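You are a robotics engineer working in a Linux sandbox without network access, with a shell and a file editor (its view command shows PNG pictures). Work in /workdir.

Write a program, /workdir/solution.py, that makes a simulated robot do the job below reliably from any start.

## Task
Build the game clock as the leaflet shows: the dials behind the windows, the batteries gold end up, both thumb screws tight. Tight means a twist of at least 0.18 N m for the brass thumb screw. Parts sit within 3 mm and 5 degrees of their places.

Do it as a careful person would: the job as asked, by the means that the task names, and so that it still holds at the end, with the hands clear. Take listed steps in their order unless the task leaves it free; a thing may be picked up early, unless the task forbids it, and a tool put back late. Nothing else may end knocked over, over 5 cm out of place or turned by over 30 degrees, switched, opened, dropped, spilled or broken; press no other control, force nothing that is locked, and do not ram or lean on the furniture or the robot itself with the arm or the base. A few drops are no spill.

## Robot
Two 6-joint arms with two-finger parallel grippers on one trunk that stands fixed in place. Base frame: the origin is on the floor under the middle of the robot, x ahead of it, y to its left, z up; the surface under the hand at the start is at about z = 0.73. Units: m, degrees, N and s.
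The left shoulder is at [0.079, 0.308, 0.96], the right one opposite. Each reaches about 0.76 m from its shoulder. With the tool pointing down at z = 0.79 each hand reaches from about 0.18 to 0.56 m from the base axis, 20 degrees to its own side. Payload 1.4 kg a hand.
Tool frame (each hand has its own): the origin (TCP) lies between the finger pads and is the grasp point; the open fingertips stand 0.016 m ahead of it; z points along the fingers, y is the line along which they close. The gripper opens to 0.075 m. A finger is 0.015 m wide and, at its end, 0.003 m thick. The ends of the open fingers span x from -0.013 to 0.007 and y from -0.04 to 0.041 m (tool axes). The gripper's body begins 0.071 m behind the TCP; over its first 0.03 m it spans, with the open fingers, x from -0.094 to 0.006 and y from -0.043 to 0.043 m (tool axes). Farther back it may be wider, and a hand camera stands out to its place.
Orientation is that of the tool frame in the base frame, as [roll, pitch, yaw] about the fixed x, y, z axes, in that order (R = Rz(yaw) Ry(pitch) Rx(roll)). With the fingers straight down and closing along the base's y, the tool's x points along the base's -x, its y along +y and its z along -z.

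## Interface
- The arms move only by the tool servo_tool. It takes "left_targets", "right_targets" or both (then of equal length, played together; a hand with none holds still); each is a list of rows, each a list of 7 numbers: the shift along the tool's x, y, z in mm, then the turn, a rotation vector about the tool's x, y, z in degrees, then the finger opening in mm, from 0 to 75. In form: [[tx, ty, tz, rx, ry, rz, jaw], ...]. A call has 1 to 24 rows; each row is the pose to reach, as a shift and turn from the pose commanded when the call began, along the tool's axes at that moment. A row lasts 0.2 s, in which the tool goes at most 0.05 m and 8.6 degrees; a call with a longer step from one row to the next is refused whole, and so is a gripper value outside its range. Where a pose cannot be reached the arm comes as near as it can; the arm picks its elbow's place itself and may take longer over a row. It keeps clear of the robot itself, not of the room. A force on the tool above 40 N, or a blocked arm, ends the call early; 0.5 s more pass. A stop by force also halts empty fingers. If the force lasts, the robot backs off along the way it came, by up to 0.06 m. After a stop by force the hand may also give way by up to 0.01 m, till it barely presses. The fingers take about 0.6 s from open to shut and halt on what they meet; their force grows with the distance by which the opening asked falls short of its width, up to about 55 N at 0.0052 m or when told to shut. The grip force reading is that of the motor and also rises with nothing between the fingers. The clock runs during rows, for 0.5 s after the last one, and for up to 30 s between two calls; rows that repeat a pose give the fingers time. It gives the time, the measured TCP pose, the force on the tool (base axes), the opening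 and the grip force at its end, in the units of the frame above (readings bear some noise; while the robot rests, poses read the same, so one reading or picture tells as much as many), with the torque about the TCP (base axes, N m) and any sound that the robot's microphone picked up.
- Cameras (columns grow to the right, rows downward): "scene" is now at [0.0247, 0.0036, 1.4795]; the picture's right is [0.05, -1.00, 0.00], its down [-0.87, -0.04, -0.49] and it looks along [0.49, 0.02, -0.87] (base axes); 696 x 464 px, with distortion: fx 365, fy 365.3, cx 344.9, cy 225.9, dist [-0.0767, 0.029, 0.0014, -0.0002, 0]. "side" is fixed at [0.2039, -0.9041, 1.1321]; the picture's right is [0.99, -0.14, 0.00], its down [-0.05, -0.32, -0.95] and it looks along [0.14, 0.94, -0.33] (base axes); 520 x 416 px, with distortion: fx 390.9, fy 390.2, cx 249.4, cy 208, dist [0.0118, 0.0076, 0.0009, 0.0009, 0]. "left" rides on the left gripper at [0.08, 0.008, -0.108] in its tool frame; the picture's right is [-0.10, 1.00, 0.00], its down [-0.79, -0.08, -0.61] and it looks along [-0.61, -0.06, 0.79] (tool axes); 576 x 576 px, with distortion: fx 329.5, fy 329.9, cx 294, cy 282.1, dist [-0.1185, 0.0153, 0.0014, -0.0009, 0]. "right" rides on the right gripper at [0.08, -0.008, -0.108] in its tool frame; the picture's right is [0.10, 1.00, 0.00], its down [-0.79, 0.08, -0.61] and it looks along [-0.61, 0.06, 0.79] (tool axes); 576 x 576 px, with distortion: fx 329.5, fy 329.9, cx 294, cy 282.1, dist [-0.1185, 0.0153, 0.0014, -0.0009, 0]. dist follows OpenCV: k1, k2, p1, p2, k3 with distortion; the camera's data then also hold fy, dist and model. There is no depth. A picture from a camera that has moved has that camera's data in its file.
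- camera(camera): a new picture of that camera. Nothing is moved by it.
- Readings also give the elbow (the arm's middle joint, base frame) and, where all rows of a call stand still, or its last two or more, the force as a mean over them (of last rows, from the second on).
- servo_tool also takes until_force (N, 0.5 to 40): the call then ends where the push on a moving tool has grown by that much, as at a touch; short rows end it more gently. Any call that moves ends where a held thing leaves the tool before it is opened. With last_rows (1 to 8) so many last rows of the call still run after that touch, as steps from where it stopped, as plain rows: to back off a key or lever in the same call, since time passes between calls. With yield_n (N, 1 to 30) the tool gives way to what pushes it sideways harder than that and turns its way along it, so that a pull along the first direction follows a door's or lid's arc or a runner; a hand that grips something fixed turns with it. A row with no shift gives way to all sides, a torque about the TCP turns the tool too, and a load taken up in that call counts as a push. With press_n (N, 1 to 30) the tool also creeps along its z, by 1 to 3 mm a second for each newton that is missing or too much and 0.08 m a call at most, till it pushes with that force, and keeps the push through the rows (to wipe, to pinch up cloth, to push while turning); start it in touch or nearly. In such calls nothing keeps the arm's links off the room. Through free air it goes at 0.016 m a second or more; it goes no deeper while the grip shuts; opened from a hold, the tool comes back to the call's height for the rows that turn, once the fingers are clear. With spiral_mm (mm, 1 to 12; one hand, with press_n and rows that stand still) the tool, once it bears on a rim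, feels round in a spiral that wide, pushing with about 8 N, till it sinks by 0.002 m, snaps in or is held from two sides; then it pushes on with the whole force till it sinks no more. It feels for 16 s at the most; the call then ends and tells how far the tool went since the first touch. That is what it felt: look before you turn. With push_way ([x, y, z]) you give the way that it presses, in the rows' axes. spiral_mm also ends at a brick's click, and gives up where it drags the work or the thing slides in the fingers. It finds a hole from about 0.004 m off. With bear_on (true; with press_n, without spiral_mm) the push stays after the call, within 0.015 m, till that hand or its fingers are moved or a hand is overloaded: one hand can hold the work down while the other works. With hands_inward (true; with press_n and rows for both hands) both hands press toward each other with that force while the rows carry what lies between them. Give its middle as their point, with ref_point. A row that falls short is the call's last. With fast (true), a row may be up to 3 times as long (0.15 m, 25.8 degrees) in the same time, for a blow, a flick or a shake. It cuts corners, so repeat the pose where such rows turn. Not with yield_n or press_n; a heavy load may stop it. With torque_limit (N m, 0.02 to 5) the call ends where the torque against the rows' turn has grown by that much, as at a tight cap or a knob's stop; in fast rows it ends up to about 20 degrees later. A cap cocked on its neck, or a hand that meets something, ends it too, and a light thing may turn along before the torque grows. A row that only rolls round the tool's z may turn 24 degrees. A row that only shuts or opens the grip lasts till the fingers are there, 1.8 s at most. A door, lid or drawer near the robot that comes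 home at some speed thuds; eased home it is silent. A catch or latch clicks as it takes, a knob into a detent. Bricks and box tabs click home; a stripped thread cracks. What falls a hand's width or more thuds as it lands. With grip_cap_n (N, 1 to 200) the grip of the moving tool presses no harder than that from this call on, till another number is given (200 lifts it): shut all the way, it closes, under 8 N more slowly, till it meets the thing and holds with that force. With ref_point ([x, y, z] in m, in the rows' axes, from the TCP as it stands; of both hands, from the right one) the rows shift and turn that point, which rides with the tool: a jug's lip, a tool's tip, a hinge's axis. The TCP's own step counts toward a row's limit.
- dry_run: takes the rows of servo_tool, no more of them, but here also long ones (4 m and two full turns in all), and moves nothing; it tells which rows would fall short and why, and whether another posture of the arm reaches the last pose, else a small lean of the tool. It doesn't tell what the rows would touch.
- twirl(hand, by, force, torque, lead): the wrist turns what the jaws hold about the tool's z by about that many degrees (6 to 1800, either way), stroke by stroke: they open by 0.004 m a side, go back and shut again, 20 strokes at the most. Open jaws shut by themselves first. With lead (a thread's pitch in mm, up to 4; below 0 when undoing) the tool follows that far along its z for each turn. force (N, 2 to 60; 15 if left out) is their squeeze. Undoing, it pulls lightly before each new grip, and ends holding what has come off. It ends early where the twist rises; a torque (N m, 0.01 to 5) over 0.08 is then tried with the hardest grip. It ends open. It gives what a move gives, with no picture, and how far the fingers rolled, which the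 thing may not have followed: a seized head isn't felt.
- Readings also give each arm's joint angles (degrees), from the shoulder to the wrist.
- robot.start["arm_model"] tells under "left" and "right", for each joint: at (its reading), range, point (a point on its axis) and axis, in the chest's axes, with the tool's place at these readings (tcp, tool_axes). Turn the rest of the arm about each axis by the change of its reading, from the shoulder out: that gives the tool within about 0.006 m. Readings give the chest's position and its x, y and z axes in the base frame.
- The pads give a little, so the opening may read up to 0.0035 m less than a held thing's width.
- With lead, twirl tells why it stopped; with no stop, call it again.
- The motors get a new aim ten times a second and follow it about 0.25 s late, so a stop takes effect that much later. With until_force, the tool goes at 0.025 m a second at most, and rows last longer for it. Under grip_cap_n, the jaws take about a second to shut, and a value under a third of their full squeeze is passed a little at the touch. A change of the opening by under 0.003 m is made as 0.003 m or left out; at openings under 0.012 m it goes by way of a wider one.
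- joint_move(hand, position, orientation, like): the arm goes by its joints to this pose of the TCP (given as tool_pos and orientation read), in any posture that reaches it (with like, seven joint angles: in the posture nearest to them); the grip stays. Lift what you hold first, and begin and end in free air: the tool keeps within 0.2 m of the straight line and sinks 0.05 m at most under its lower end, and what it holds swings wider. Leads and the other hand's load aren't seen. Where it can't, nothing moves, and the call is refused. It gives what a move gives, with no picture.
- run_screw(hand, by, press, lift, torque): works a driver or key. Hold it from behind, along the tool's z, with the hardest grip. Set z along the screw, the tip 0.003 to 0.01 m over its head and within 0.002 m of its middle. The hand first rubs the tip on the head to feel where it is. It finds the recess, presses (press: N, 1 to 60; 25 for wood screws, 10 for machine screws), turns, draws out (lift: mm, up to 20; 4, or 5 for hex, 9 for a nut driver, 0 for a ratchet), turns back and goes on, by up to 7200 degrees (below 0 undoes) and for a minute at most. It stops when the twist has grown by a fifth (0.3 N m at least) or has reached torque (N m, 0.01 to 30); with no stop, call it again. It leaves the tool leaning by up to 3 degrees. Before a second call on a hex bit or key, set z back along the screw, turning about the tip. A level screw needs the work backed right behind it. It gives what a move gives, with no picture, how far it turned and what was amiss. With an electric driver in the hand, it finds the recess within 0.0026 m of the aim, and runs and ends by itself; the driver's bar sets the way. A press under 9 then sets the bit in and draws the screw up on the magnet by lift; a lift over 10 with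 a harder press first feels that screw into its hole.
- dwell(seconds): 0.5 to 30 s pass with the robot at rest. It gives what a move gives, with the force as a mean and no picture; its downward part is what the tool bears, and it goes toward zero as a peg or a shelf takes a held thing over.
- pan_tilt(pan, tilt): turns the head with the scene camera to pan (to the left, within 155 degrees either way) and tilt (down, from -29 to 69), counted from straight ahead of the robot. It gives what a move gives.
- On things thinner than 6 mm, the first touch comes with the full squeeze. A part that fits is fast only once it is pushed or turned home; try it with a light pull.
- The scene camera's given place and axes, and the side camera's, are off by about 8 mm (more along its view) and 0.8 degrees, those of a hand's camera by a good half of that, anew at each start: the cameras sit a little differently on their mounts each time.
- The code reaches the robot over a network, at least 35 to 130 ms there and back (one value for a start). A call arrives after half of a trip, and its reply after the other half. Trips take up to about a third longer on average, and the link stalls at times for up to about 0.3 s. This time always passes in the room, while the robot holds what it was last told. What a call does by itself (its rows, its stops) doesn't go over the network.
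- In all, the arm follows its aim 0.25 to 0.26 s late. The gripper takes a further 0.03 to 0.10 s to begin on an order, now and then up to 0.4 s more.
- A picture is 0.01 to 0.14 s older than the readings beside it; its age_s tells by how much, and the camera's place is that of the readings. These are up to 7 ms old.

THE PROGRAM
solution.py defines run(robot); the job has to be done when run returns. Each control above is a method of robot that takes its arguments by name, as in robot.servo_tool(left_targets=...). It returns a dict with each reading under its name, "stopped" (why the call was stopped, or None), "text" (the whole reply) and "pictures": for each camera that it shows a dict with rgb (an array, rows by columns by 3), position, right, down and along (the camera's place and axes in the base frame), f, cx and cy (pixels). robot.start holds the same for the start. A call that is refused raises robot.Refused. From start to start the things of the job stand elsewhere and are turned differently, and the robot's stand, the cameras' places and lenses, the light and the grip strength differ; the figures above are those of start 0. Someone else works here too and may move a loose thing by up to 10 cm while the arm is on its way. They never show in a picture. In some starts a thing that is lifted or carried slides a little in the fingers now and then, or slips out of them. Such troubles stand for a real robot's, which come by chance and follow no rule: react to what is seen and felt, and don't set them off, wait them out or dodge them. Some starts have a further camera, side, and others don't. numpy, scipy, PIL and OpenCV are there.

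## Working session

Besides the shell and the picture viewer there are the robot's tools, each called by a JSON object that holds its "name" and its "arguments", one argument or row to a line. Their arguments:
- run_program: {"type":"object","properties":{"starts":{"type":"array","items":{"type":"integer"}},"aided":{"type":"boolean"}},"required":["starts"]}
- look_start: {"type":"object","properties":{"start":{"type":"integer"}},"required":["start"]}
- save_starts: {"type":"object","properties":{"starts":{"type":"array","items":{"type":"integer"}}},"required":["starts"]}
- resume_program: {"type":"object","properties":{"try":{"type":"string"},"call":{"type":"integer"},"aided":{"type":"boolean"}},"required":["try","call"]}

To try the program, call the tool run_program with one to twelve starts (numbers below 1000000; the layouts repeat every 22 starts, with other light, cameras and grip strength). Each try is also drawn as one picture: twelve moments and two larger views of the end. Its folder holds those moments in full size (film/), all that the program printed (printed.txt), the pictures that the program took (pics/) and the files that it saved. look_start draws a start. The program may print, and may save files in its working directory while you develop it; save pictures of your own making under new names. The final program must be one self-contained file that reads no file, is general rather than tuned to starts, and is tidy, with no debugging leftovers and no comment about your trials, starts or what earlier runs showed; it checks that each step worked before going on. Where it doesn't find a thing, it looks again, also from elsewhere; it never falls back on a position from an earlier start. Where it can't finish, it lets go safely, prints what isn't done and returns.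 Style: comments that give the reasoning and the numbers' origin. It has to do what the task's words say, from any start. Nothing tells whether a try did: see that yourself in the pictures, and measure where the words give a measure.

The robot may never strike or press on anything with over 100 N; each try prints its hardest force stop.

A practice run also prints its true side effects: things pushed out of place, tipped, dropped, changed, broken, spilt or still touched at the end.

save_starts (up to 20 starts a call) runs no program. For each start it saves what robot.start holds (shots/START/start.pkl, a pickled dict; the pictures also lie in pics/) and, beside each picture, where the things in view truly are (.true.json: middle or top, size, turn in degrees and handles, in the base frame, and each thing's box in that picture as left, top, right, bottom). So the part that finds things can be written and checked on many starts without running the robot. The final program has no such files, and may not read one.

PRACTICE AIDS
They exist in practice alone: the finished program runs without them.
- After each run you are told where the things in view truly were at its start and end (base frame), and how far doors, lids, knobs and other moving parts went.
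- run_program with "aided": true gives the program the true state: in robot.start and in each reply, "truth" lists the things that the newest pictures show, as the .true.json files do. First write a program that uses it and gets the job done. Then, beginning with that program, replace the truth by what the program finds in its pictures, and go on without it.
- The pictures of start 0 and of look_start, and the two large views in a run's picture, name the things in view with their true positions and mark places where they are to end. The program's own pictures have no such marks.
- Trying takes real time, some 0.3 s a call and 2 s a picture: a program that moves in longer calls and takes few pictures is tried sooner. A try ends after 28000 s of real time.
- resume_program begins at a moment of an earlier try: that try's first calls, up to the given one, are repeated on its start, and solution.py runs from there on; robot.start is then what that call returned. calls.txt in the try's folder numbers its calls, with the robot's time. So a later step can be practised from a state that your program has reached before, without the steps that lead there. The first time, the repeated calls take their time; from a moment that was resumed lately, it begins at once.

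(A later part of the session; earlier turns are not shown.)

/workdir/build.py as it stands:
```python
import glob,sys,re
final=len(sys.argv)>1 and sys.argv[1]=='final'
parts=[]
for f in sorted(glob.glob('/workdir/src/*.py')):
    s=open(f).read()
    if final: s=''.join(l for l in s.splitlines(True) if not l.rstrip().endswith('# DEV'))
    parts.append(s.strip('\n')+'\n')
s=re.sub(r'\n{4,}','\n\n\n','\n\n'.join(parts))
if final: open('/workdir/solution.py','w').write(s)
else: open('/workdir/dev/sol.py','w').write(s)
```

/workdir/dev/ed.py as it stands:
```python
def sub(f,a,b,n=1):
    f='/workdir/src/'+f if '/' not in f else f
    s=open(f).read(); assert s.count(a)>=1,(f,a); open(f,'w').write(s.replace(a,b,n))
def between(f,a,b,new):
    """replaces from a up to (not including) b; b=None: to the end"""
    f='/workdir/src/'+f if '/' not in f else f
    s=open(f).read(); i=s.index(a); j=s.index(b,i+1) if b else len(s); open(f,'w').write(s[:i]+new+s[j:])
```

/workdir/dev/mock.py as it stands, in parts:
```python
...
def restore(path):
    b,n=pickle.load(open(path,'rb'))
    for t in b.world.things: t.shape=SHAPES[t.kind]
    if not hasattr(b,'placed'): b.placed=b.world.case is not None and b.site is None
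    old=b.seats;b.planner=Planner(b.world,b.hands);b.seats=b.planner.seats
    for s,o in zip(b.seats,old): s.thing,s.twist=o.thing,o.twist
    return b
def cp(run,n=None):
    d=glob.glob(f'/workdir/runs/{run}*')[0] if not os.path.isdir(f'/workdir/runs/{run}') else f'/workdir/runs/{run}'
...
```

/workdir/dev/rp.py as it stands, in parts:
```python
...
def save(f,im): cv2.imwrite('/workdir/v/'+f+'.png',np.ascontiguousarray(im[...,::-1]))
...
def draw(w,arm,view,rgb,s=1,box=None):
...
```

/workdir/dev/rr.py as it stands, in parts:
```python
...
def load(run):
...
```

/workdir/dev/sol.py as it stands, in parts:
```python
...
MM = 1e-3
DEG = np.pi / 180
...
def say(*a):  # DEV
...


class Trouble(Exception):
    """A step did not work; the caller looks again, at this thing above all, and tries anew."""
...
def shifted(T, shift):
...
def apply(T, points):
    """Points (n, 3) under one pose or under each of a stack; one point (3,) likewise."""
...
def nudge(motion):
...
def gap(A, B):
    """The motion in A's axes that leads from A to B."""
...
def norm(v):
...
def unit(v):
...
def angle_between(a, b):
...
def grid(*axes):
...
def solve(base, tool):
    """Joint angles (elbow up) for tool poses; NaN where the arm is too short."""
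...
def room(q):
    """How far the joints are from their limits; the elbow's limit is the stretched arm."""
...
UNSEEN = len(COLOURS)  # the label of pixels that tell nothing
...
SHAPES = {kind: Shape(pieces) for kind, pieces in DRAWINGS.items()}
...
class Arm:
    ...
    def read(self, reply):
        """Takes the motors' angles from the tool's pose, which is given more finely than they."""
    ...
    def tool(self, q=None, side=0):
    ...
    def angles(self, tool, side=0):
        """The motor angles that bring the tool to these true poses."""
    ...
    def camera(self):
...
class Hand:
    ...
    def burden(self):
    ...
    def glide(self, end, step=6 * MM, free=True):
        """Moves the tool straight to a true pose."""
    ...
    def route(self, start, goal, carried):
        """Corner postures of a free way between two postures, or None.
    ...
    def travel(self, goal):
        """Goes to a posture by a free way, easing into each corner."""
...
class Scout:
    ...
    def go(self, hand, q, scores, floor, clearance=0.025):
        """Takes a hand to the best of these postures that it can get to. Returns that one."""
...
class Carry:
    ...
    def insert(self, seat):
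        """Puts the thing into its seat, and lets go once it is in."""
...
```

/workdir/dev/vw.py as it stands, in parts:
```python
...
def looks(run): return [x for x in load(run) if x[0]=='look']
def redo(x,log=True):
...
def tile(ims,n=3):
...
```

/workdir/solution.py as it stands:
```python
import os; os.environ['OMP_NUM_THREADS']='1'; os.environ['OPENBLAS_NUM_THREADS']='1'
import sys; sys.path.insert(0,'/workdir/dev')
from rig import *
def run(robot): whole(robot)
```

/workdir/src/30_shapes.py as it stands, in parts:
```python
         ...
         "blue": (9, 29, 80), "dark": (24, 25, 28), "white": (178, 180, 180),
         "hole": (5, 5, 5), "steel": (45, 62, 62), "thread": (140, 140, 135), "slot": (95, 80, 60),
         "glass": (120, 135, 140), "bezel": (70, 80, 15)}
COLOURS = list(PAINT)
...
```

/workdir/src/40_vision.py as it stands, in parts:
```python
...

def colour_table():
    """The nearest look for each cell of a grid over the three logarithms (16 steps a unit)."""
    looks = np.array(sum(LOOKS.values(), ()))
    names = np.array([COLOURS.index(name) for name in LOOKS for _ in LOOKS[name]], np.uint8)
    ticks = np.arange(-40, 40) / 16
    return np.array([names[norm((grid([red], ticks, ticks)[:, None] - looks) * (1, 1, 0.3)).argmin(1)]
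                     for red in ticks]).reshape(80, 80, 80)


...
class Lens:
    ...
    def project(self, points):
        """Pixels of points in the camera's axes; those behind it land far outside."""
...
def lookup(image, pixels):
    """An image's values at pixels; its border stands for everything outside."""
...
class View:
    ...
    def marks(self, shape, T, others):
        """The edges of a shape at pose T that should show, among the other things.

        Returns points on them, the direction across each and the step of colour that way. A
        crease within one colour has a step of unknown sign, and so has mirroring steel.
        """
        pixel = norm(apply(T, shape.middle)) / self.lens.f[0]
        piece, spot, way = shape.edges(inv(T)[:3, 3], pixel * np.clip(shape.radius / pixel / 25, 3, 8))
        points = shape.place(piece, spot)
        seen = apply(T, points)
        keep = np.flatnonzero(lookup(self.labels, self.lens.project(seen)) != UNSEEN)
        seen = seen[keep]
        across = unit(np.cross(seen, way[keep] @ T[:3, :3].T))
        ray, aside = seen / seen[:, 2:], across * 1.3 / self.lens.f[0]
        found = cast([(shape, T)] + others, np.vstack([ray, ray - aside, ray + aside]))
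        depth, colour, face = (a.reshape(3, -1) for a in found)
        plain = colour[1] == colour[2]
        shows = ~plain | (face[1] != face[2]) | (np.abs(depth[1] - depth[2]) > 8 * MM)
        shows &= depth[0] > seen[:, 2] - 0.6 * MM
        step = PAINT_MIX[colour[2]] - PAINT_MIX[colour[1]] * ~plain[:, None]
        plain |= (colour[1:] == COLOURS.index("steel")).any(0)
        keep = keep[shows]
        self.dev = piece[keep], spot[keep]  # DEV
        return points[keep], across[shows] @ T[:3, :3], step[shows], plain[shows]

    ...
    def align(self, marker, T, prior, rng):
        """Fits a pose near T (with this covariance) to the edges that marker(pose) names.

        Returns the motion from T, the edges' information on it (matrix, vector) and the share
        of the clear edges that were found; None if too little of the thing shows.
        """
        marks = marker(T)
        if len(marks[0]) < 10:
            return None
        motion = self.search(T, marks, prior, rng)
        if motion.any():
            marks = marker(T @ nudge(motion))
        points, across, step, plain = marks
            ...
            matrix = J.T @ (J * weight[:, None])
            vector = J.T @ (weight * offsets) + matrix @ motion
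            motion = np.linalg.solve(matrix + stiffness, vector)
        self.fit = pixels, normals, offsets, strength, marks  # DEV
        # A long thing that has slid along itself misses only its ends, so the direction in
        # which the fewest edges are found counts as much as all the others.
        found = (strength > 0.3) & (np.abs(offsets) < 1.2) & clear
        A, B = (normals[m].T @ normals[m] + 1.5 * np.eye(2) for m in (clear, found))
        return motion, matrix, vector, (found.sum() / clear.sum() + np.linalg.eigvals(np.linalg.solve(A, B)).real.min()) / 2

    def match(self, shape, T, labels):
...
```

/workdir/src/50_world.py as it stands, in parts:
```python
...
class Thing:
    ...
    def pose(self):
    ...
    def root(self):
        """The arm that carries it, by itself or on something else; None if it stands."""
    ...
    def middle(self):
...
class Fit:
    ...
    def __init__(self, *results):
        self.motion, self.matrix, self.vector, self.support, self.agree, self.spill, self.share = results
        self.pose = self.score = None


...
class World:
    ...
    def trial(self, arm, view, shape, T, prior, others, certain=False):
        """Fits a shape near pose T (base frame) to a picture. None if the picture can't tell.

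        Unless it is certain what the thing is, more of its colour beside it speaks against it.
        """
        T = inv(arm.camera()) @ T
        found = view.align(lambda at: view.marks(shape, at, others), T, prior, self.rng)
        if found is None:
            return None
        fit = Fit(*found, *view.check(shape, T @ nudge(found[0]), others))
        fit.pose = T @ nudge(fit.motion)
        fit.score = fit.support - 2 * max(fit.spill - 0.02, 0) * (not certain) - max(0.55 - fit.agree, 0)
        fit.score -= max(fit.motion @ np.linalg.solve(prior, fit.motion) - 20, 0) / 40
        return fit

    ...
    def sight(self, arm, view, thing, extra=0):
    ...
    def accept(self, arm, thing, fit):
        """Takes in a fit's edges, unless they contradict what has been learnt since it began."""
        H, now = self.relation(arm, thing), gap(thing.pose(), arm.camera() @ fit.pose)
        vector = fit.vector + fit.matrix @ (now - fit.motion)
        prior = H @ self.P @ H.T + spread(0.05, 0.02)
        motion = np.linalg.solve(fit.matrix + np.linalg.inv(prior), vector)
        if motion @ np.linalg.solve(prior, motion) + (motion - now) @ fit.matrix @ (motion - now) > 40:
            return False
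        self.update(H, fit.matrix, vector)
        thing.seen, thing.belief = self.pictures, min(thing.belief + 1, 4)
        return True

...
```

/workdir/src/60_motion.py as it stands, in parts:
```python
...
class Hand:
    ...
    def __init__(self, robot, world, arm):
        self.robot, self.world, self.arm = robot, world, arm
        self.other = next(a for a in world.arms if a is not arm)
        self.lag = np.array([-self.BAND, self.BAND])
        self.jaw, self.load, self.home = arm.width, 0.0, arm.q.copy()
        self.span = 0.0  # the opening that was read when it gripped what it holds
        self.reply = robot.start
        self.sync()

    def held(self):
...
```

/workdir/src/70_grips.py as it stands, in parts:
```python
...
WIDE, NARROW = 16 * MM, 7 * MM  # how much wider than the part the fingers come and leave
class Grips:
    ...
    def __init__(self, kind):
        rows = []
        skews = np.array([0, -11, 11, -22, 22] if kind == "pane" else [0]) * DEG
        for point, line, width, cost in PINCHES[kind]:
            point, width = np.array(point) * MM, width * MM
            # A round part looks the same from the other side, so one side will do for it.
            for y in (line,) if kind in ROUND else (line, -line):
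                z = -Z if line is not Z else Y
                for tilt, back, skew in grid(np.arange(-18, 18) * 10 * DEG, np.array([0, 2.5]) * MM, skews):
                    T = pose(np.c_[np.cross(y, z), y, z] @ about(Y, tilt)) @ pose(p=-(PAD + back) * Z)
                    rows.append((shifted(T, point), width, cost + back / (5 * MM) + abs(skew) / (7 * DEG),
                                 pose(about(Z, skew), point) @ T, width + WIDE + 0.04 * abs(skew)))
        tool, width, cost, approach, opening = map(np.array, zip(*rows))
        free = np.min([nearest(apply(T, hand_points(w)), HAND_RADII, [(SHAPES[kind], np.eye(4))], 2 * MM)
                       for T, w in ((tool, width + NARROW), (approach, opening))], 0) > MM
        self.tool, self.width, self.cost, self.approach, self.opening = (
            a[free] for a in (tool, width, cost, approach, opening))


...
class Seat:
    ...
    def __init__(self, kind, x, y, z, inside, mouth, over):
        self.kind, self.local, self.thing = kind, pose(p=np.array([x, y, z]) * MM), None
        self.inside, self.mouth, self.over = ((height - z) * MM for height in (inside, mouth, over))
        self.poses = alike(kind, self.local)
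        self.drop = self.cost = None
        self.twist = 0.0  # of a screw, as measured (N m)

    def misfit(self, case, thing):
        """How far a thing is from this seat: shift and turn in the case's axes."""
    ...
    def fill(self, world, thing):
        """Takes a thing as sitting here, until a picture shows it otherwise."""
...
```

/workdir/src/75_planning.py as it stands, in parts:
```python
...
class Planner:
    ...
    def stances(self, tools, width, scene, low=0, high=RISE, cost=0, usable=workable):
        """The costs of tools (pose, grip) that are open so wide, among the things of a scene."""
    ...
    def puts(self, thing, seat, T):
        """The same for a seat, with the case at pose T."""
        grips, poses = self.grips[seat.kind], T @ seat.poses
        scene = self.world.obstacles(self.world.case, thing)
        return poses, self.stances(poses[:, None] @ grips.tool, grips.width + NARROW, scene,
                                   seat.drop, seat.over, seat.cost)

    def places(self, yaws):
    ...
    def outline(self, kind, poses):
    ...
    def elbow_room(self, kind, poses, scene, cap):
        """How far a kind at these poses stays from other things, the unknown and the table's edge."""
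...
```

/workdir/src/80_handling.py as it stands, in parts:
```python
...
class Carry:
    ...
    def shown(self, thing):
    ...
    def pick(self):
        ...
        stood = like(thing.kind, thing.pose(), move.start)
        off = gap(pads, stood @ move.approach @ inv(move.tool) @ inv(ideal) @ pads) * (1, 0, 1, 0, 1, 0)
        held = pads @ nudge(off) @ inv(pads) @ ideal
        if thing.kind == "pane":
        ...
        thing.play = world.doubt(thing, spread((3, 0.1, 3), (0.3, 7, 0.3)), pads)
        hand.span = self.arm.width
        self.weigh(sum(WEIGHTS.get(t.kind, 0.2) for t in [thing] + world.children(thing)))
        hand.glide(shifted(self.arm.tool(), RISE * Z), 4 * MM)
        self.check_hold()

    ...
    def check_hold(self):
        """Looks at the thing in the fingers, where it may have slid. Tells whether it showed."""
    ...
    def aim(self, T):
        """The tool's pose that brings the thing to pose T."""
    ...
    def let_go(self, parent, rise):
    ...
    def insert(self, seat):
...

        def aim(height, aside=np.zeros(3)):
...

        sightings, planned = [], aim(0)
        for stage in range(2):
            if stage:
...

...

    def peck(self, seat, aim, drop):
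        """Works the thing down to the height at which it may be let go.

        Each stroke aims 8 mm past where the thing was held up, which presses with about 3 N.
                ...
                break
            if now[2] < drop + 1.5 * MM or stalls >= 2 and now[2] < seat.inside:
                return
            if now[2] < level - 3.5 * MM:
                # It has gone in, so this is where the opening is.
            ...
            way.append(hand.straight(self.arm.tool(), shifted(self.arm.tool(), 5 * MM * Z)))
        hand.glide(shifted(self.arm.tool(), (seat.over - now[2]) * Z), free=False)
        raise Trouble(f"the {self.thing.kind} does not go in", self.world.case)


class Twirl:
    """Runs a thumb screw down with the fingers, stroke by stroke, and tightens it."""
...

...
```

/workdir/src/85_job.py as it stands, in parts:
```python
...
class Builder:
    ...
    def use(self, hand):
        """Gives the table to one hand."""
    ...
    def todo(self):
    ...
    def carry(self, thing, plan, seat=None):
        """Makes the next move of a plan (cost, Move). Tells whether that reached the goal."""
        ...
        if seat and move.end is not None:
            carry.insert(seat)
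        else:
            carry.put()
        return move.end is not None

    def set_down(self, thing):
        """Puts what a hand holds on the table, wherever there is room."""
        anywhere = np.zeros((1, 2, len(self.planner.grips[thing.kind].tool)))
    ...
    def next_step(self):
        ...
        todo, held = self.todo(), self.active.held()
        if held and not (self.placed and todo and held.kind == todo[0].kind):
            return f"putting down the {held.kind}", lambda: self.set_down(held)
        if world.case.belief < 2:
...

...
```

View /workdir/v/a.png

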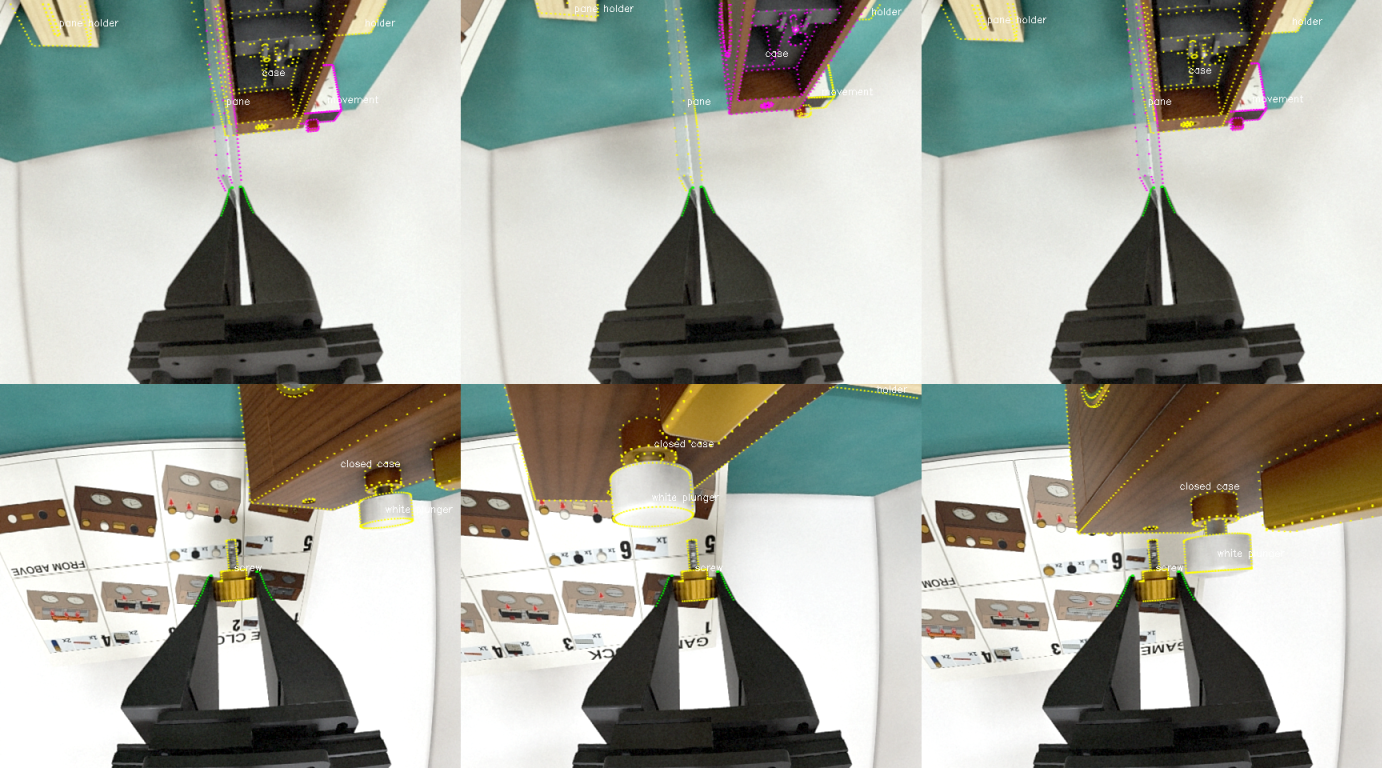

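```bash
cd /workdir/dev; cat > mk.py <<'EOF'
"""mk.py run idx kind x0 y0 size [...]: marks of a thing as fitted (green found, red missed, blue plain)"""
from vw import *
def marks(run,i,kind,x0,y0,n):
    w,a,v,p=redo(looks(run)[i],False);k=576/n
    im=cv2.resize(p['rgb'][y0:y0+n,x0:x0+n],(576,576),interpolation=cv2.INTER_CUBIC)
    for t in w.things:
        if t.kind in kind.split(','):
            f=w.sight(a,v,t)
            if f is None or f.share<.03: continue
            px,nn,off,st,(pts,ac,step,plain)=v.fit
            clear=~plain&(norm(step)>25);found=(st>.3)&(abs(off)<1.2)
            for q,c,fo,o,m in zip(px,clear,found,off,nn):
                cv2.circle(im,tuple(((q-(x0,y0)+.5)*k).astype(int).tolist()),2,(0,255,0) if c and fo else (255,0,0) if c else (0,120,255),-1)
            print(t.kind,'score %.2f share %.2f clear %d'%(f.score,f.share,clear.sum()))
    return im
if __name__=='__main__':
    A=sys.argv[1:];save('a',tile([marks(A[j],int(A[j+1]),A[j+2],*map(int,A[j+3:j+6])) for j in range(0,len(A),6)]))
EOF
python mk.py 032_start5 34 case,pane 200 0 260  032_start3 -4 "screw,closed case" 180 80 220
```

```text
case score 0.24 share 0.26 clear 164
pane score 0.63 share 0.75 clear 70
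closed case score 0.68 share 0.24 clear 137
screw score 0.30 share 0.85 clear 77
```

View /workdir/v/a.png

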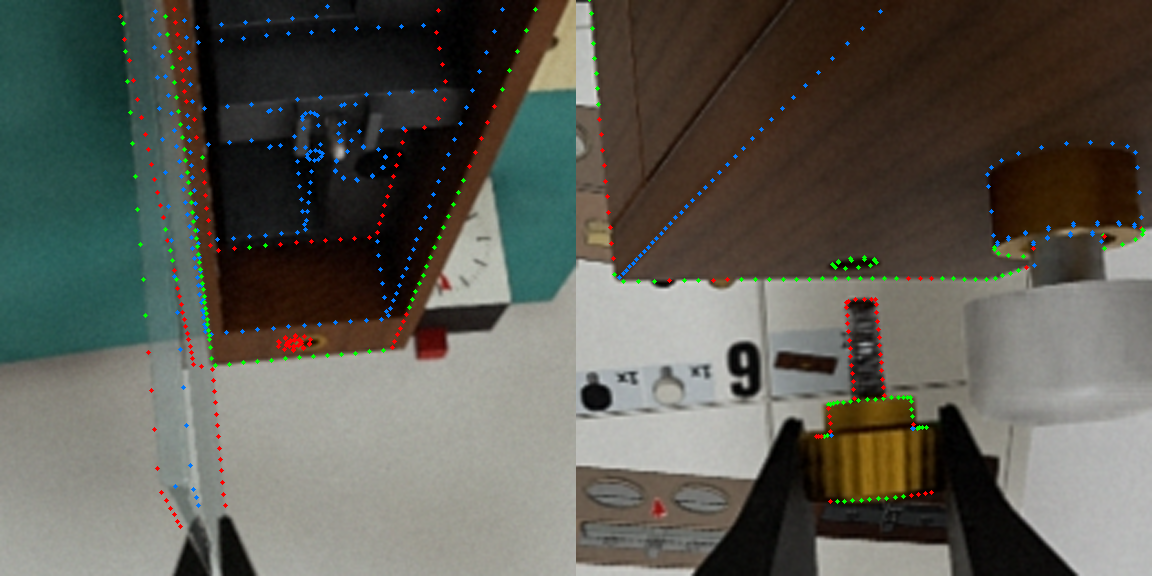

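```bash
cd /workdir/dev; cat > /tmp/e3.py <<'EOF'
import sys; sys.path.insert(0,'/workdir/dev')
from ed import *
sub('40_vision.py','''        plain = colour[1] == colour[2]
''','''        # Where no table lies behind a thing, it is mostly a light wall or the leaflet.
        beyond = lookup(self.colours, self.lens.project(np.array([ray - 4 * aside, ray + 4 * aside])))
        colour[1:][(depth[1:] >= 9) & (beyond == COLOURS.index("white"))] = COLOURS.index("white")
        plain = colour[1] == colour[2]
''')
sub('30_shapes.py','"thread": (140, 140, 135)','"thread": (120, 120, 115)')
EOF
python /tmp/e3.py; cd ..; python build.py; cd dev; python vw.py 032_start5 29 30 31 32 33 34 35 | grep -E " case|look" | cut -c1-110;  python mk.py 032_start5 33 case 280 0 260 032_start3 -4 "screw,closed case" 180 80 220
```

```text
87 looks
look 29
     case old sc 0.35 sup 0.48 ag 0.42 sp 0.00 sh 0.15 [-1.96  1.68  0.52 -0.17  0.21 -0.09]
     case old sc 0.36 sup 0.49 ag 0.42 sp 0.00 sh 0.15 [-1.97  1.68  0.52 -0.18  0.21 -0.09]
     case old sc 0.37 sup 0.51 ag 0.41 sp 0.00 sh 0.15 [-1.38  1.57 -0.   -0.7   0.11 -0.36]
look 30
     case old sc 0.20 sup 0.23 ag 0.53 sp 0.00 sh 0.26 [ 1.56 -0.01 -0.1   0.01 -0.08 -0.06]
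     case old sc 0.20 sup 0.23 ag 0.52 sp 0.00 sh 0.26 [ 1.54 -0.02 -0.12  0.01 -0.08 -0.06]
     case old sc 0.87 sup 0.87 ag 0.81 sp 0.00 sh 0.27 [ 2.96  5.54 -0.84 -0.33 -0.15 -0.28]
look 31
     case old sc -0.04 sup 0.15 ag 0.36 sp 0.02 sh 0.25 [ 1.16 -1.65  1.06 -0.28 -0.07  0.11]
     case old sc -0.04 sup 0.15 ag 0.36 sp 0.02 sh 0.25 [ 1.15 -1.65  1.07 -0.28 -0.07  0.11]
     case old sc 0.84 sup 0.84 ag 0.80 sp 0.00 sh 0.27 [ 3.73  8.   -0.37  0.14 -0.21 -0.11]
look 32
     case old sc -0.16 sup 0.09 ag 0.30 sp 0.03 sh 0.25 [ 0.66 -2.03  0.36 -0.26  0.04  0.02]
     case old sc 0.14 sup 0.15 ag 0.54 sp 0.01 sh 0.27 [ 1.04  1.68 -0.55  0.09 -0.1   0.05]
     case old sc 0.52 sup 0.52 ag 0.76 sp 0.00 sh 0.27 [ 1.84  7.66 -0.89  0.1  -0.12 -0.14]
look 33
     case old sc 0.81 sup 0.81 ag 0.85 sp 0.00 sh 0.23 [ 2.8   3.46  0.61  0.28 -0.26 -0.13]
     case old sc 0.81 sup 0.81 ag 0.85 sp 0.00 sh 0.23 [ 2.75  3.4   0.65  0.26 -0.25 -0.13]
look 34
     case old sc 0.22 sup 0.22 ag 0.62 sp 0.00 sh 0.26 [ 1.06 -0.13 -0.93  0.02 -0.12  0.09]
     case old sc 0.22 sup 0.22 ag 0.63 sp 0.00 sh 0.26 [ 1.05 -0.14 -0.92  0.02 -0.12  0.08]
     case old sc 0.67 sup 0.67 ag 0.84 sp 0.00 sh 0.28 [ 1.65  5.25 -1.12 -0.18 -0.11 -0.1 ]
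look 35
     case old sc 0.23 sup 0.24 ag 0.55 sp 0.00 sh 0.26 [-0.31  0.04 -1.3   0.06  0.04  0.  ]
     case old sc 0.22 sup 0.24 ag 0.53 sp 0.00 sh 0.26 [-0.28  0.06 -1.32  0.07  0.04 -0.  ]
     case old sc 0.84 sup 0.84 ag 0.78 sp 0.00 sh 0.26 [ 0.9   6.18 -1.94  0.13 -0.09  0.02]
case score 0.79 share 0.23 clear 169
closed case score 0.72 share 0.24 clear 138
screw score 0.71 share 0.85 clear 77
```

```bash
cd /workdir/dev; cat > /tmp/e4.py <<'EOF'
import sys; sys.path.insert(0,'/workdir/dev')
from ed import *
sub('40_vision.py','''        return motion, matrix, vector, (found.sum() / clear.sum() + np.linalg.eigvals(np.linalg.solve(A, B)).real.min()) / 2
''','''        weakest = np.linalg.eigvals(np.linalg.solve(A, B)).real.min()
        return motion, matrix, vector, (found.sum() / clear.sum() + weakest) / 2, clear.sum()
''')
sub('40_vision.py','''        Returns the motion from T, the edges' information on it (matrix, vector) and the share
        of the clear edges that were found; None if too little of the thing shows.''','''        Returns the motion from T, the edges' information on it (matrix, vector), the share of
        the clear marks that were found and their number; None if too little of the thing shows.''')
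sub('50_world.py','''        self.motion, self.matrix, self.vector, self.support, self.agree, self.spill, self.share = results
''','''        self.motion, self.matrix, self.vector, self.support, self.marks = results[:5]
        self.agree, self.spill, self.share = results[5:]
''')
sub('50_world.py','''        Unless it is certain what the thing is, more of its colour beside it speaks against it.
''','''        Unless it is certain what the thing is, more of its colour beside it speaks against it.
        If it is certain, a close view of a corner is as good as a far view of most of it.
''')
sub('50_world.py','''        fit.pose = T @ nudge(fit.motion)
''','''        fit.pose = T @ nudge(fit.motion)
        fit.share = max(fit.share, min(fit.marks / 200, 0.7) * (certain and shape.radius > 0.1))
''')
between('80_handling.py','        sightings, planned = [], aim(0)\n','    def peck(self','''        found, planned = case.seen >= world.pictures - 1, aim(0)
        for stage in range(2):
            if stage:
                hand.glide(aim(seat.mouth + 5 * MM))
            else:
                hand.travel(self.arm.angles(aim(seat.over + 8 * MM * (seat.kind != "pane"))))
            belief = case.belief
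            self.check_hold()
            found = self.shown(case) or not stage and self.peek(aim(seat.over + 0.015)) or found
            # A poor fit in plain view is a warning; if it comes back, it is the light's doing.
            misfits = stage and not self.shown(case) and not case.hidden and len(seat.failures) < 2
            if case.belief < belief or misfits or stage and not found:
                raise Trouble("the case is not where it was", case)
            change = gap(planned, aim(0))
            if norm(change[:3]) > 15 * MM or norm(change[3:]) > 8 * DEG:
                raise Trouble(f"the case has moved, or the {thing.kind} in the fingers")
            if not stage and norm(seat.misfit(case, thing)[:2]) > 3 * MM:
                hand.travel(self.arm.angles(aim(seat.over)))
        if not (self.peck(seat, aim, drop) and self.check_depth(seat)):
            height = seat.misfit(case, thing)[2]
            hand.glide(shifted(self.arm.tool(), max(seat.over - height, 0.01) * Z), free=False)
            raise Trouble(f"the {thing.kind} does not go in", case)
        self.let_go(case, seat.over - drop)
        seat.fill(world, thing)

    def check_depth(self, seat):
        """The hand also gets down if the thing slides up in it, or goes down beside the case."""
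        self.check_hold()
        off = seat.misfit(self.world.case, self.thing)
        say("  depth", off)  # DEV
        return norm(off[:2]) < 5.5 * MM and off[2] < seat.inside + 2 * MM

    def peek(self, hover):
        """Looks past a thing that hides the case, from one side or the other. Tells if it showed."""
        case = self.world.case
        asides = self.arm.angles(shifted(hover, np.outer((0.07, -0.07, 0.11, -0.11), case.pose()[:3, 1])))
        for q in asides[room(asides) > 6 * DEG][:3]:
            if self.hand.route(self.arm.q, q, self.hand.burden()):
                self.hand.travel(q)
                self.check_hold()
                if self.shown(case):
                    return True
        return False

''')
sub('80_handling.py','''        """Works the thing down to the height at which it may be let go.
''','''        """Works the thing down to the height at which it may be let go. Tells if it got there.
''')
sub('80_handling.py','''            if now[2] < drop + 1.5 * MM or stalls >= 2 and now[2] < seat.inside:
                return
''','''            if now[2] < drop + 1.5 * MM or stalls >= 2 and now[2] < seat.inside:
                return True
''')
between('80_handling.py','''        hand.glide(shifted(self.arm.tool(), (seat.over - now[2]) * Z), free=False)
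''','class Twirl:','''        return False


''')
sub('70_grips.py','''        self.twist = 0.0''','''        self.failures = []  # the hand, pose and grip of each try that went wrong
        self.twist = 0.0''')
EOF
python /tmp/e4.py; cd ..; python build.py; grep -m1 -B46 "does not go in" runs/032_start14/log.txt | cut -c1-90 | sed -n '1,16p;44,46p'; grep -E "^battery" runs/032_start14/log.txt | head -4
```

```text
  peck 3 mouth 28.0 drop 21.0 [0.6, -0.4, 27.8, -0.6, 0.0, 0.0]
  peck 4 mouth 28.0 drop 21.0 [0.5, 0.2, 27.7, -0.8, -0.1, 0.0]
  peck 5 mouth 28.0 drop 21.0 [0.1, -1.2, 27.7, -1.0, 0.3, 0.0]
  hold True False case True [0.1, -0.0, -0.1, 0.0, 0.0, 0.0]
  peck 6 mouth 28.0 drop 21.0 [1.0, 0.5, 27.7, -0.7, 0.2, 0.0]
  peck 7 mouth 28.0 drop 21.0 [-0.5, -1.4, 27.6, -0.7, -0.2, 0.0]
  peck 8 mouth 28.0 drop 21.0 [0.3, -0.3, 27.5, -0.9, 0.2, 0.0]
  peck 9 mouth 28.0 drop 21.0 [0.3, 0.5, 27.4, -0.9, -0.3, 0.0]
  hold True False case True [0.0, -0.0, -0.0, -0.0, 0.0, 0.0]
  peck 10 mouth 28.0 drop 21.0 [-0.4, -1.7, 27.2, -1.5, -0.1, 0.0]
  peck 11 mouth 28.0 drop 21.0 [0.6, -1.0, 27.2, -1.8, -0.2, 0.0]
  peck 12 mouth 28.0 drop 21.0 [-0.9, -2.0, 27.2, -1.3, -0.1, 0.0]
  peck 13 mouth 28.0 drop 21.0 [1.1, -0.6, 27.4, -1.2, 0.1, 0.0]
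  hold True False case True [-0.0, -0.0, -0.0, 0.0, 0.0, 0.0]
  peck 14 mouth 28.0 drop 21.0 [2.6, -0.6, 27.2, -1.5, -0.4, 0.0]
  peck 15 mouth 28.0 drop 21.0 [0.1, -2.9, 27.2, -1.9, -0.4, 0.0]
  hold True False case True [-0.0, -0.0, 0.0, -0.0, 0.0, -0.0]
  peck 38 mouth 28.0 drop 21.0 [0.4, -0.2, 27.5, -2.0, -0.5, 0.0]
  peck 39 mouth 28.0 drop 21.0 [3.4, 0.0, 27.4, -1.8, -0.4, 0.0]
battery left cost 0.5 6 tilt 0/0 skew 0 t 432.0
battery right cost 2.0 4 tilt 40/40 skew 0 t 394.4
battery right cost 1.6 3 tilt 21/30 skew 0 t 604.3
battery right cost 1.6 3 tilt 20/30 skew 0 t 728.2
```

```bash
cd /workdir/dev; grep -E "^== the battery" ../runs/032_start14/log.txt | head -3; n=$(grep -E "^== the battery .part 6" ../runs/032_start14/log.txt | head -1| grep -o "look [0-9]*" | cut -d' ' -f2); python vw.py 032_start14 $((n+5)):180,40,240 $((n+7)):180,40,240  q | tail -1; cp ../v/a.png ../v/b.png; python vw.py 032_start14 $((n+7)):180,40,240 raw q >/dev/null;  python -c "
import cv2,numpy as np
cv2.imwrite('/workdir/v/a.png',cv2.resize(np.hstack([cv2.imread('/workdir/v/%s.png'%k) for k in 'ba']),None,fx=.8,fy=.8,interpolation=cv2.INTER_AREA))"
```

```text
== the battery (part 5) | call 241 look 60 t 432 cpu 58
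== the battery (part 6) | call 264 look 67 t 470 cpu 63
== the battery (part 6) | call 342 look 84 t 609 cpu 71
look 74
```

View /workdir/v/a.png

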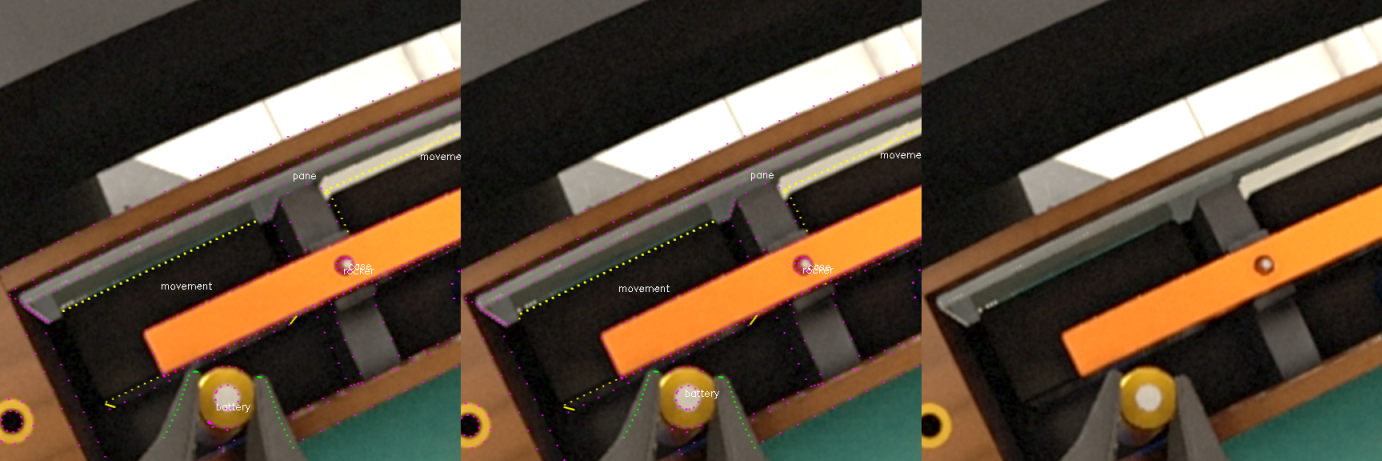

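```bash
cd /workdir/dev; grep -A12 -m1 -E "^== the battery .part 6" ../runs/032_start14/log.txt | cut -c1-80 | tail -9; python - <<'EOF'
from vw import *
L=looks('032_start14');ims=[]
for i in range(83,200):
    x=L[i];arms,things,*_=pickle.loads(x[4])
    a=arms[x[1]=='right'];b=[t for t in things if t.kind=='battery' and t.root()]
    if x[1]=='left' and b and len(ims)<2:
        p=a.lens.project(apply(inv(a.camera()),apply(b[0].pose(),(0,0,.025))))
        if 60<p[0]<516 and 60<p[1]<400:
            w,a,v,pp=redo(x,False);k=4;im=draw(w,a,v,pp['rgb'],k);ims.append(im[int((p[1]-60)*k):int((p[1]+60)*k),int((p[0]-60)*k):int((p[0]+60)*k)][:479,:479]);print(i)
if ims: save('a',np.hstack(ims))
EOF
```

```text
  look 2 True False [0.0, 0.2, 0.1, -0.2, 0.6, -0.2]
  miss [-0.2, 0.1, 0.3, 0.0, -0.1, 0.0]
  width 12.2 of 13.6, 56 N
  hold True False case False [-2.9, -0.0, 0.0, -0.0, 3.6, -0.0]
  hold True False case True [-1.8, 0.8, -0.3, 0.9, 1.8, -0.0]
  hold True False case True [-0.6, 0.3, -0.3, 0.3, 0.7, -0.0]
  peck 0 mouth 28.0 drop 21.0 [-1.5, -0.4, 27.5, -0.5, 0.5, 0.0]
  peck 1 mouth 28.0 drop 21.0 [-1.5, -2.2, 27.4, -1.1, 0.6, 0.0]
  hold True False case True [-0.3, 0.1, -0.3, 0.1, 0.3, -0.0]
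```

View /workdir/v/a.png

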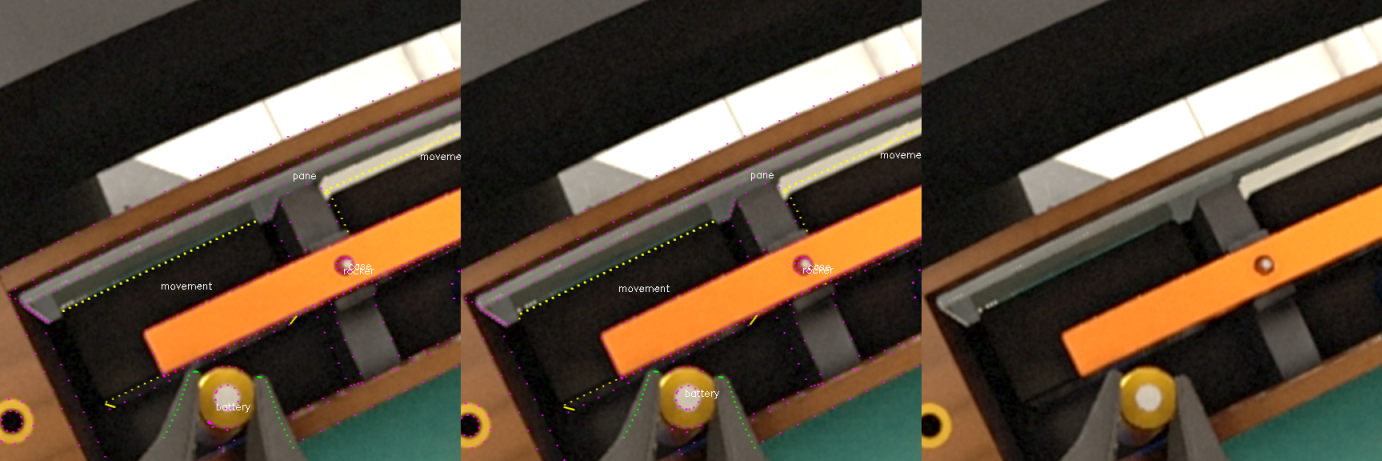

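```bash
cd /workdir/dev; python mk.py 032_start14 70 battery 255 200 90 032_start14 71 battery 255 200 90 032_start14 74 battery 255 200 90; python -c "
import cv2,numpy as np
im=cv2.imread('/workdir/v/a.png');cv2.imwrite('/workdir/v/a.png',cv2.resize((255*(im/255.)**.6).astype(np.uint8),None,fx=.7,fy=.7,interpolation=cv2.INTER_AREA))"
```

```text
battery score 0.85 share 0.66 clear 70
battery score 0.94 share 0.73 clear 67
battery score 1.00 share 0.67 clear 64
battery score 0.88 share 0.72 clear 76
battery score 1.00 share 0.68 clear 27
```

View /workdir/v/a.png

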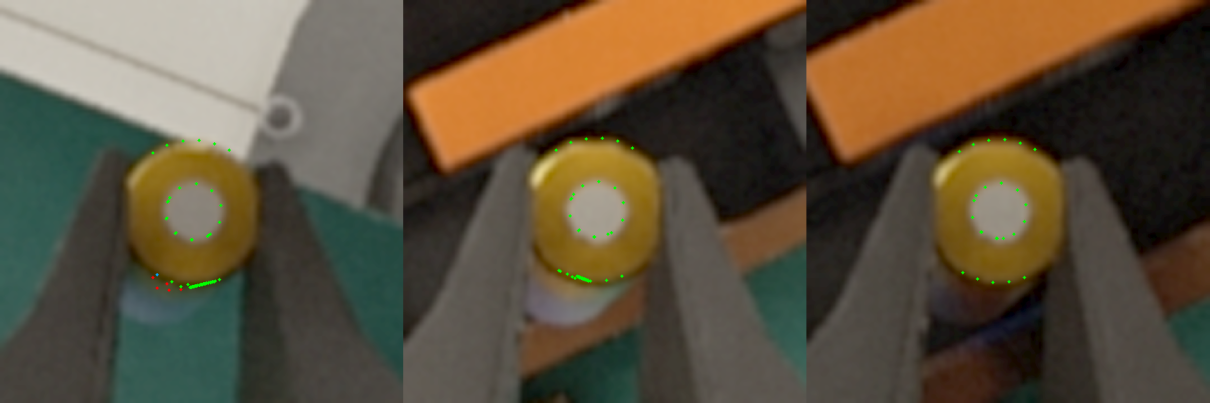

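```bash
cd /workdir/dev; cat > /tmp/e5.py <<'EOF'
import sys; sys.path.insert(0,'/workdir/dev')
from ed import *
sub('40_vision.py','''        keep = np.flatnonzero(lookup(self.labels, self.lens.project(seen)) != UNSEEN)
''','''        keep = lookup(self.labels, self.lens.project(seen)) != UNSEEN
        if shape.round.all() and abs(unit(seen.mean(0)) @ T[:3, 2]) > np.cos(END_ON):
            keep &= norm(seen) < norm(seen).min() + 13 * MM
        keep = np.flatnonzero(keep)
''')
sub('40_vision.py','''def colour_table():''','''# Seen this nearly end on, the side of a round part mirrors, and only its near end is of use.
END_ON = 16 * DEG


def colour_table():''')
sub('70_grips.py','''        self.tool, self.width, self.cost, self.approach, self.opening = (''','''        if kind == "battery":
            # The camera, which sits about here in the tool, should see how it leans in the fingers.
            cost += angle_between(tool[:, :3, :3] @ (0.08, 0, -0.12), Z) < END_ON
        self.tool, self.width, self.cost, self.approach, self.opening = (''')
sub('75_planning.py','''        return poses, self.stances(poses[:, None] @ grips.tool, grips.width + NARROW, scene,
                                   seat.drop, seat.over, seat.cost)
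''','''        costs = self.stances(poses[:, None] @ grips.tool, grips.width + NARROW, scene,
                             seat.drop, seat.over, seat.cost)
        for move in seat.failures:
            costs[:, self.hands.index(move.hand), move.grip] += 0.7
            costs[move.end, self.hands.index(move.hand)] += 0.7
        return poses, costs
''')
sub('70_grips.py','self.failures = []  # the hand, pose and grip of each try that went wrong','self.failures = []  # the moves to it that went wrong')
sub('85_job.py','''            carry.insert(seat)
''','''            try:
                carry.insert(seat)
            except Trouble:
                seat.failures.append(move)
                move.hand.balks += 1
                raise
''')
sub('60_motion.py','''        self.reply = robot.start
''','''        self.balks = 0  # how often that has failed to go into its seat since
        self.reply = robot.start
''')
sub('80_handling.py','        hand.span = self.arm.width\n','        hand.span, hand.balks = self.arm.width, 0\n')
sub('85_job.py','''        if held and not (self.placed and todo and held.kind == todo[0].kind):
''','''        # A part that will not go in may sit otherwise in the fingers than it seems to.
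        if held and (not (self.placed and todo and held.kind == todo[0].kind)
                     or self.active.balks > 1 and held.kind != "pane"):
''')
sub('/workdir/dev/rig.py','''s.thing,s.twist=o.thing,o.twist
''','''s.thing,s.twist=o.thing,o.twist
    for h in b.hands: h.balks=getattr(h,'balks',0)
''')
sub('/workdir/dev/mock.py','''s.thing,s.twist=o.thing,o.twist
''','''s.thing,s.twist=o.thing,o.twist
    for h in b.hands: h.balks=getattr(h,'balks',0)
''')
EOF
python /tmp/e5.py; cd ..; python build.py; grep -vE "^  (look|miss|anchor|[a-z ]+ [0-9] \[)" runs/032_start9/log.txt | cut -c1-120 | head -42
```

```text
== finding the case | call 51 look 14 t 106 cpu 20
facing 12.5
== choosing its place | call 51 look 14 t 106 cpu 20
site (array([ 0.36, -0.08]), -75, ['movement']) [21.  21.  98.7]
== moving the case | call 51 look 14 t 106 cpu 29
movement right cost 4.5 None tilt 10/10 skew 0 t 84.2
  width 12.9 of 13.8, 60 N
  hold True False case False [-0.1, 1.1, -1.0, -0.2, -0.1, -0.4]
  hold True False case False [-0.0, 0.1, -0.2, -0.1, -0.0, 0.0]
  down [0.4, 0.4, 1.6, -0.0, 0.2, -0.0]
  put True [0.5, -0.3, -0.1, 0.0, -0.2, 0.1]
== moving the case | call 77 look 20 t 162 cpu 34
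case right cost 0.0 0 tilt 50/50 skew 0 t 161.6
  width 11.8 of 12.0, 60 N
  hold True False case True [-0.3, 0.2, 0.5, 0.6, 0.1, -0.1]
  hold True False case True [-0.0, 0.0, 0.0, 0.1, 0.0, -0.0]
Trouble: the place for the case is no longer free.
== putting down the case | call 97 look 25 t 194 cpu 36
case right cost 4.7 None tilt 47/50 skew 0 t 193.6
  hold True False case True [-0.0, -0.0, -0.0, -0.0, 0.0, -0.0]
Trouble: the place for the case is no longer free.
== putting down the case | call 101 look 26 t 202 cpu 36
Trouble: there is no way to bring the case to its place.
== putting down the case | call 101 look 26 t 202 cpu 36
case right cost 4.9 None tilt 48/50 skew 0 t 201.9
  hold True False case True [-0.0, -0.2, 0.0, 0.0, 0.0, 0.0]
  down [0.2, 1.5, -5.0, -0.3, 1.0, -0.0]
  put True [-1.1, -5.4, 0.1, -0.1, 0.1, 0.6]
== choosing its place | call 111 look 28 t 221 cpu 37
site (array([ 0.38, -0.12]), -60, []) [17.8 17.8 32.3]
== moving the case | call 111 look 28 t 221 cpu 46
case right cost 0.0 0 tilt 50/50 skew 0 t 221.1
  width 11.8 of 12.0, 60 N
Trouble: the right arm was stopped: stopped in row 12 (right hand): the held thing left the tool; the commanded pose is 
The case was dropped.
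== choosing its place | call 132 look 32 t 265 cpu 48
site (array([ 0.36, -0.08]), -75, []) [16.5 16.5 31.4]
== moving the case | call 132 look 32 t 265 cpu 56
case left cost 0.0 0 tilt 20/20 skew 0 t 265.1
  width 11.8 of 12.0, 60 N
  hold True False case True [-0.2, -0.3, -0.2, -0.0, 0.1, -0.1]
Trouble: the left arm was stopped: stopped in row 5 (left hand): the held thing left the tool; the commanded pose is now
```

```bash
cd /workdir/dev; cat > drops.py <<'EOF'
"""drops.py runs: when things left the tool"""
from rr import *
for run in sys.argv[1:]:
  for d in sorted(glob.glob(f'/workdir/runs/{run}*')):
    if 'held thing left' not in open(d+'/log.txt').read(): continue
    R=[x[1] for x in load(os.path.basename(d)) if x[0]=='read'];n=0;since={}
    for a,b in zip(R,R[1:]):
        for h in('left','right'):
            if b[h+'_grip_force']>30 and b[h+'_width']>.001 and not(a[h+'_grip_force']>30 and a[h+'_width']>.001): since[h]=(b['time_s'],np.array(b[h+'_tool_pos']),b[h+'_width']);n+=1
            if b['stopped'] and 'held thing left' in b['stopped'] and h in b['stopped']:
                print(os.path.basename(d),h,'grip no',n,'t %.0f after %.1f s'%(b['time_s'],b['time_s']-since[h][0]),'w',since[h][2],b[h+'_width'],'moved',np.array(b[h+'_tool_pos'])-since[h][1],'at',b[h+'_tool_pos'])
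EOF
python drops.py 031 032; python - <<'EOF'
from mock import *
b=restore('/workdir/runs/032_start9/c97.pkl')
for t in b.world.things:
    if norm(t.middle()[:2]-(.36,-.08))<.16: print(t.kind,t.belief,t.middle())
EOF
```

```text
rocker rest 4 [0.4  0.02 0.74]
rocker 4 [ 0.48 -0.1   0.73]
case 4 [ 0.35 -0.09  0.89]Traceback (most recent call last):
  File "/workdir/dev/drops.py", line 11, in <module>
    print(os.path.basename(d),h,'grip no',n,'t %.0f after %.1f s'%(b['time_s'],b['time_s']-since[h][0]),'w',since[h][2],b[h+'_width'],'moved',np.array(b[h+'_tool_pos'])-since[h][1],'at',b[h+'_tool_pos'])
                                                                                           ~~~~~^^^
KeyError: 'left'
```

```bash
cd /workdir/dev; sed -i "s/and h in b\['stopped'\]/and h+' hand' in b['stopped']/" drops.py; python drops.py 031 032; python - <<'EOF'
from ed import *
between('75_planning.py','    def outline(self, kind, poses):','    def elbow_room(','''    def outline(self, kind, poses):
        """Points along the edges of the box round a kind, about 10 mm apart."""
        shape = SHAPES[kind]
        ticks = [np.linspace(a, b, int((b - a) / 0.012) + 2) for a, b in zip(shape.low, shape.high)]
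        return apply(poses, np.vstack([grid(*[t if j == k else t[[0, -1]] for j, t in enumerate(ticks)])
                                       for k in range(3)]))

''')
EOF
cd ..; python build.py; grep -B6 -A3 "held thing left" runs/032_start3/log.txt | cut -c1-110; grep -B7 -A2 "force on the tool" runs/032_start8/log.txt | cut -c1-130
```

```text
031_start0 right grip no 1 t 174 after 14.7 s w 0.0119 0.0178 moved [-0.1   0.01  0.01] at [0.4203, -0.0048, 0.8401]
031_start0 right grip no 8 t 520 after 5.9 s w 0.0334 0.0 moved [-0.08 -0.    0.21] at [0.5802, -0.2827, 0.981]
031_start0 left grip no 28 t 1144 after 17.4 s w 0.022 0.0 moved [0.   0.01 0.  ] at [0.4011, 0.0808, 0.8652]
032_start11 left grip no 9 t 971 after 168.7 s w 0.0136 0.0 moved [-0.35  0.52  0.31] at [0.2265, 0.4552, 1.0758]
032_start15 left grip no 13 t 805 after 2.1 s w 0.0222 0.0 moved [ 0.   -0.    0.02] at [0.3826, 0.6046, 0.7784]
032_start3 left grip no 1 t 554 after 44.1 s w 0.0119 0.0177 moved [-0.18  0.49  0.02] at [0.3332, 0.7499, 0.8454]
032_start9 right grip no 3 t 245 after 2.6 s w 0.0118 0.0 moved [0.01 0.01 0.09] at [0.3955, 0.2851, 0.9277]
032_start9 left grip no 4 t 299 after 5.5 s w 0.0118 0.0 moved [ 0.01 -0.    0.11] at [0.3894, 0.2548, 0.9348]
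  hold True False case True [-0.0, 0.1, -0.1, 0.0, 0.0, -0.0]
Trouble: the place for the case is no longer free.
== putting down the case | call 253 look 66 t 527 cpu 81
case left cost 4.0 None tilt 20/20 skew 0 t 527.0
  hold True False case True [-0.0, 0.0, -0.0, 0.0, 0.0, -0.0]
  down [-1.2, 0.7, -1.5, -0.0, -0.1, -0.1]
Trouble: the left arm was stopped: stopped in row 5 (left hand): the held thing left the tool; the commanded p
== choosing its place | call 265 look 67 t 558 cpu 82
site (array([0.42, 0.38]), -15, []) [11.5 11.5 27.9]
== moving the case | call 265 look 67 t 558 cpu 93
  peck 0 mouth 8.9 drop 0.0 [-0.5, -1.1, 2.1, -0.4, 0.1, 0.0]
  peck 1 mouth 8.9 drop 0.0 [-0.2, -1.7, 0.8, -0.3, 0.1, 0.0]
  seated True False 3 [-0.2, 0.2, -0.2, 0.9, 0.5, 0.0]
== the screw (part 11) | call 504 look 130 t 878 cpu 96
screw right cost 2.5 16 tilt 31/40 skew 0 t 850.9
  look 1 True False [0.1, -0.0, 0.1, -0.0, -0.1, -0.0]
  look 2 True False [0.3, -0.0, 0.2, -0.1, -0.2, -0.1]
Trouble: the right arm was stopped: stopped in row 9 (right hand): the force on the tool passed its limit at 44 N (the readings ar
== the screw (part 11) | call 516 look 132 t 902 cpu 96
screw left cost 4.5 12 tilt 14/70 skew 0 t 887.4
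```

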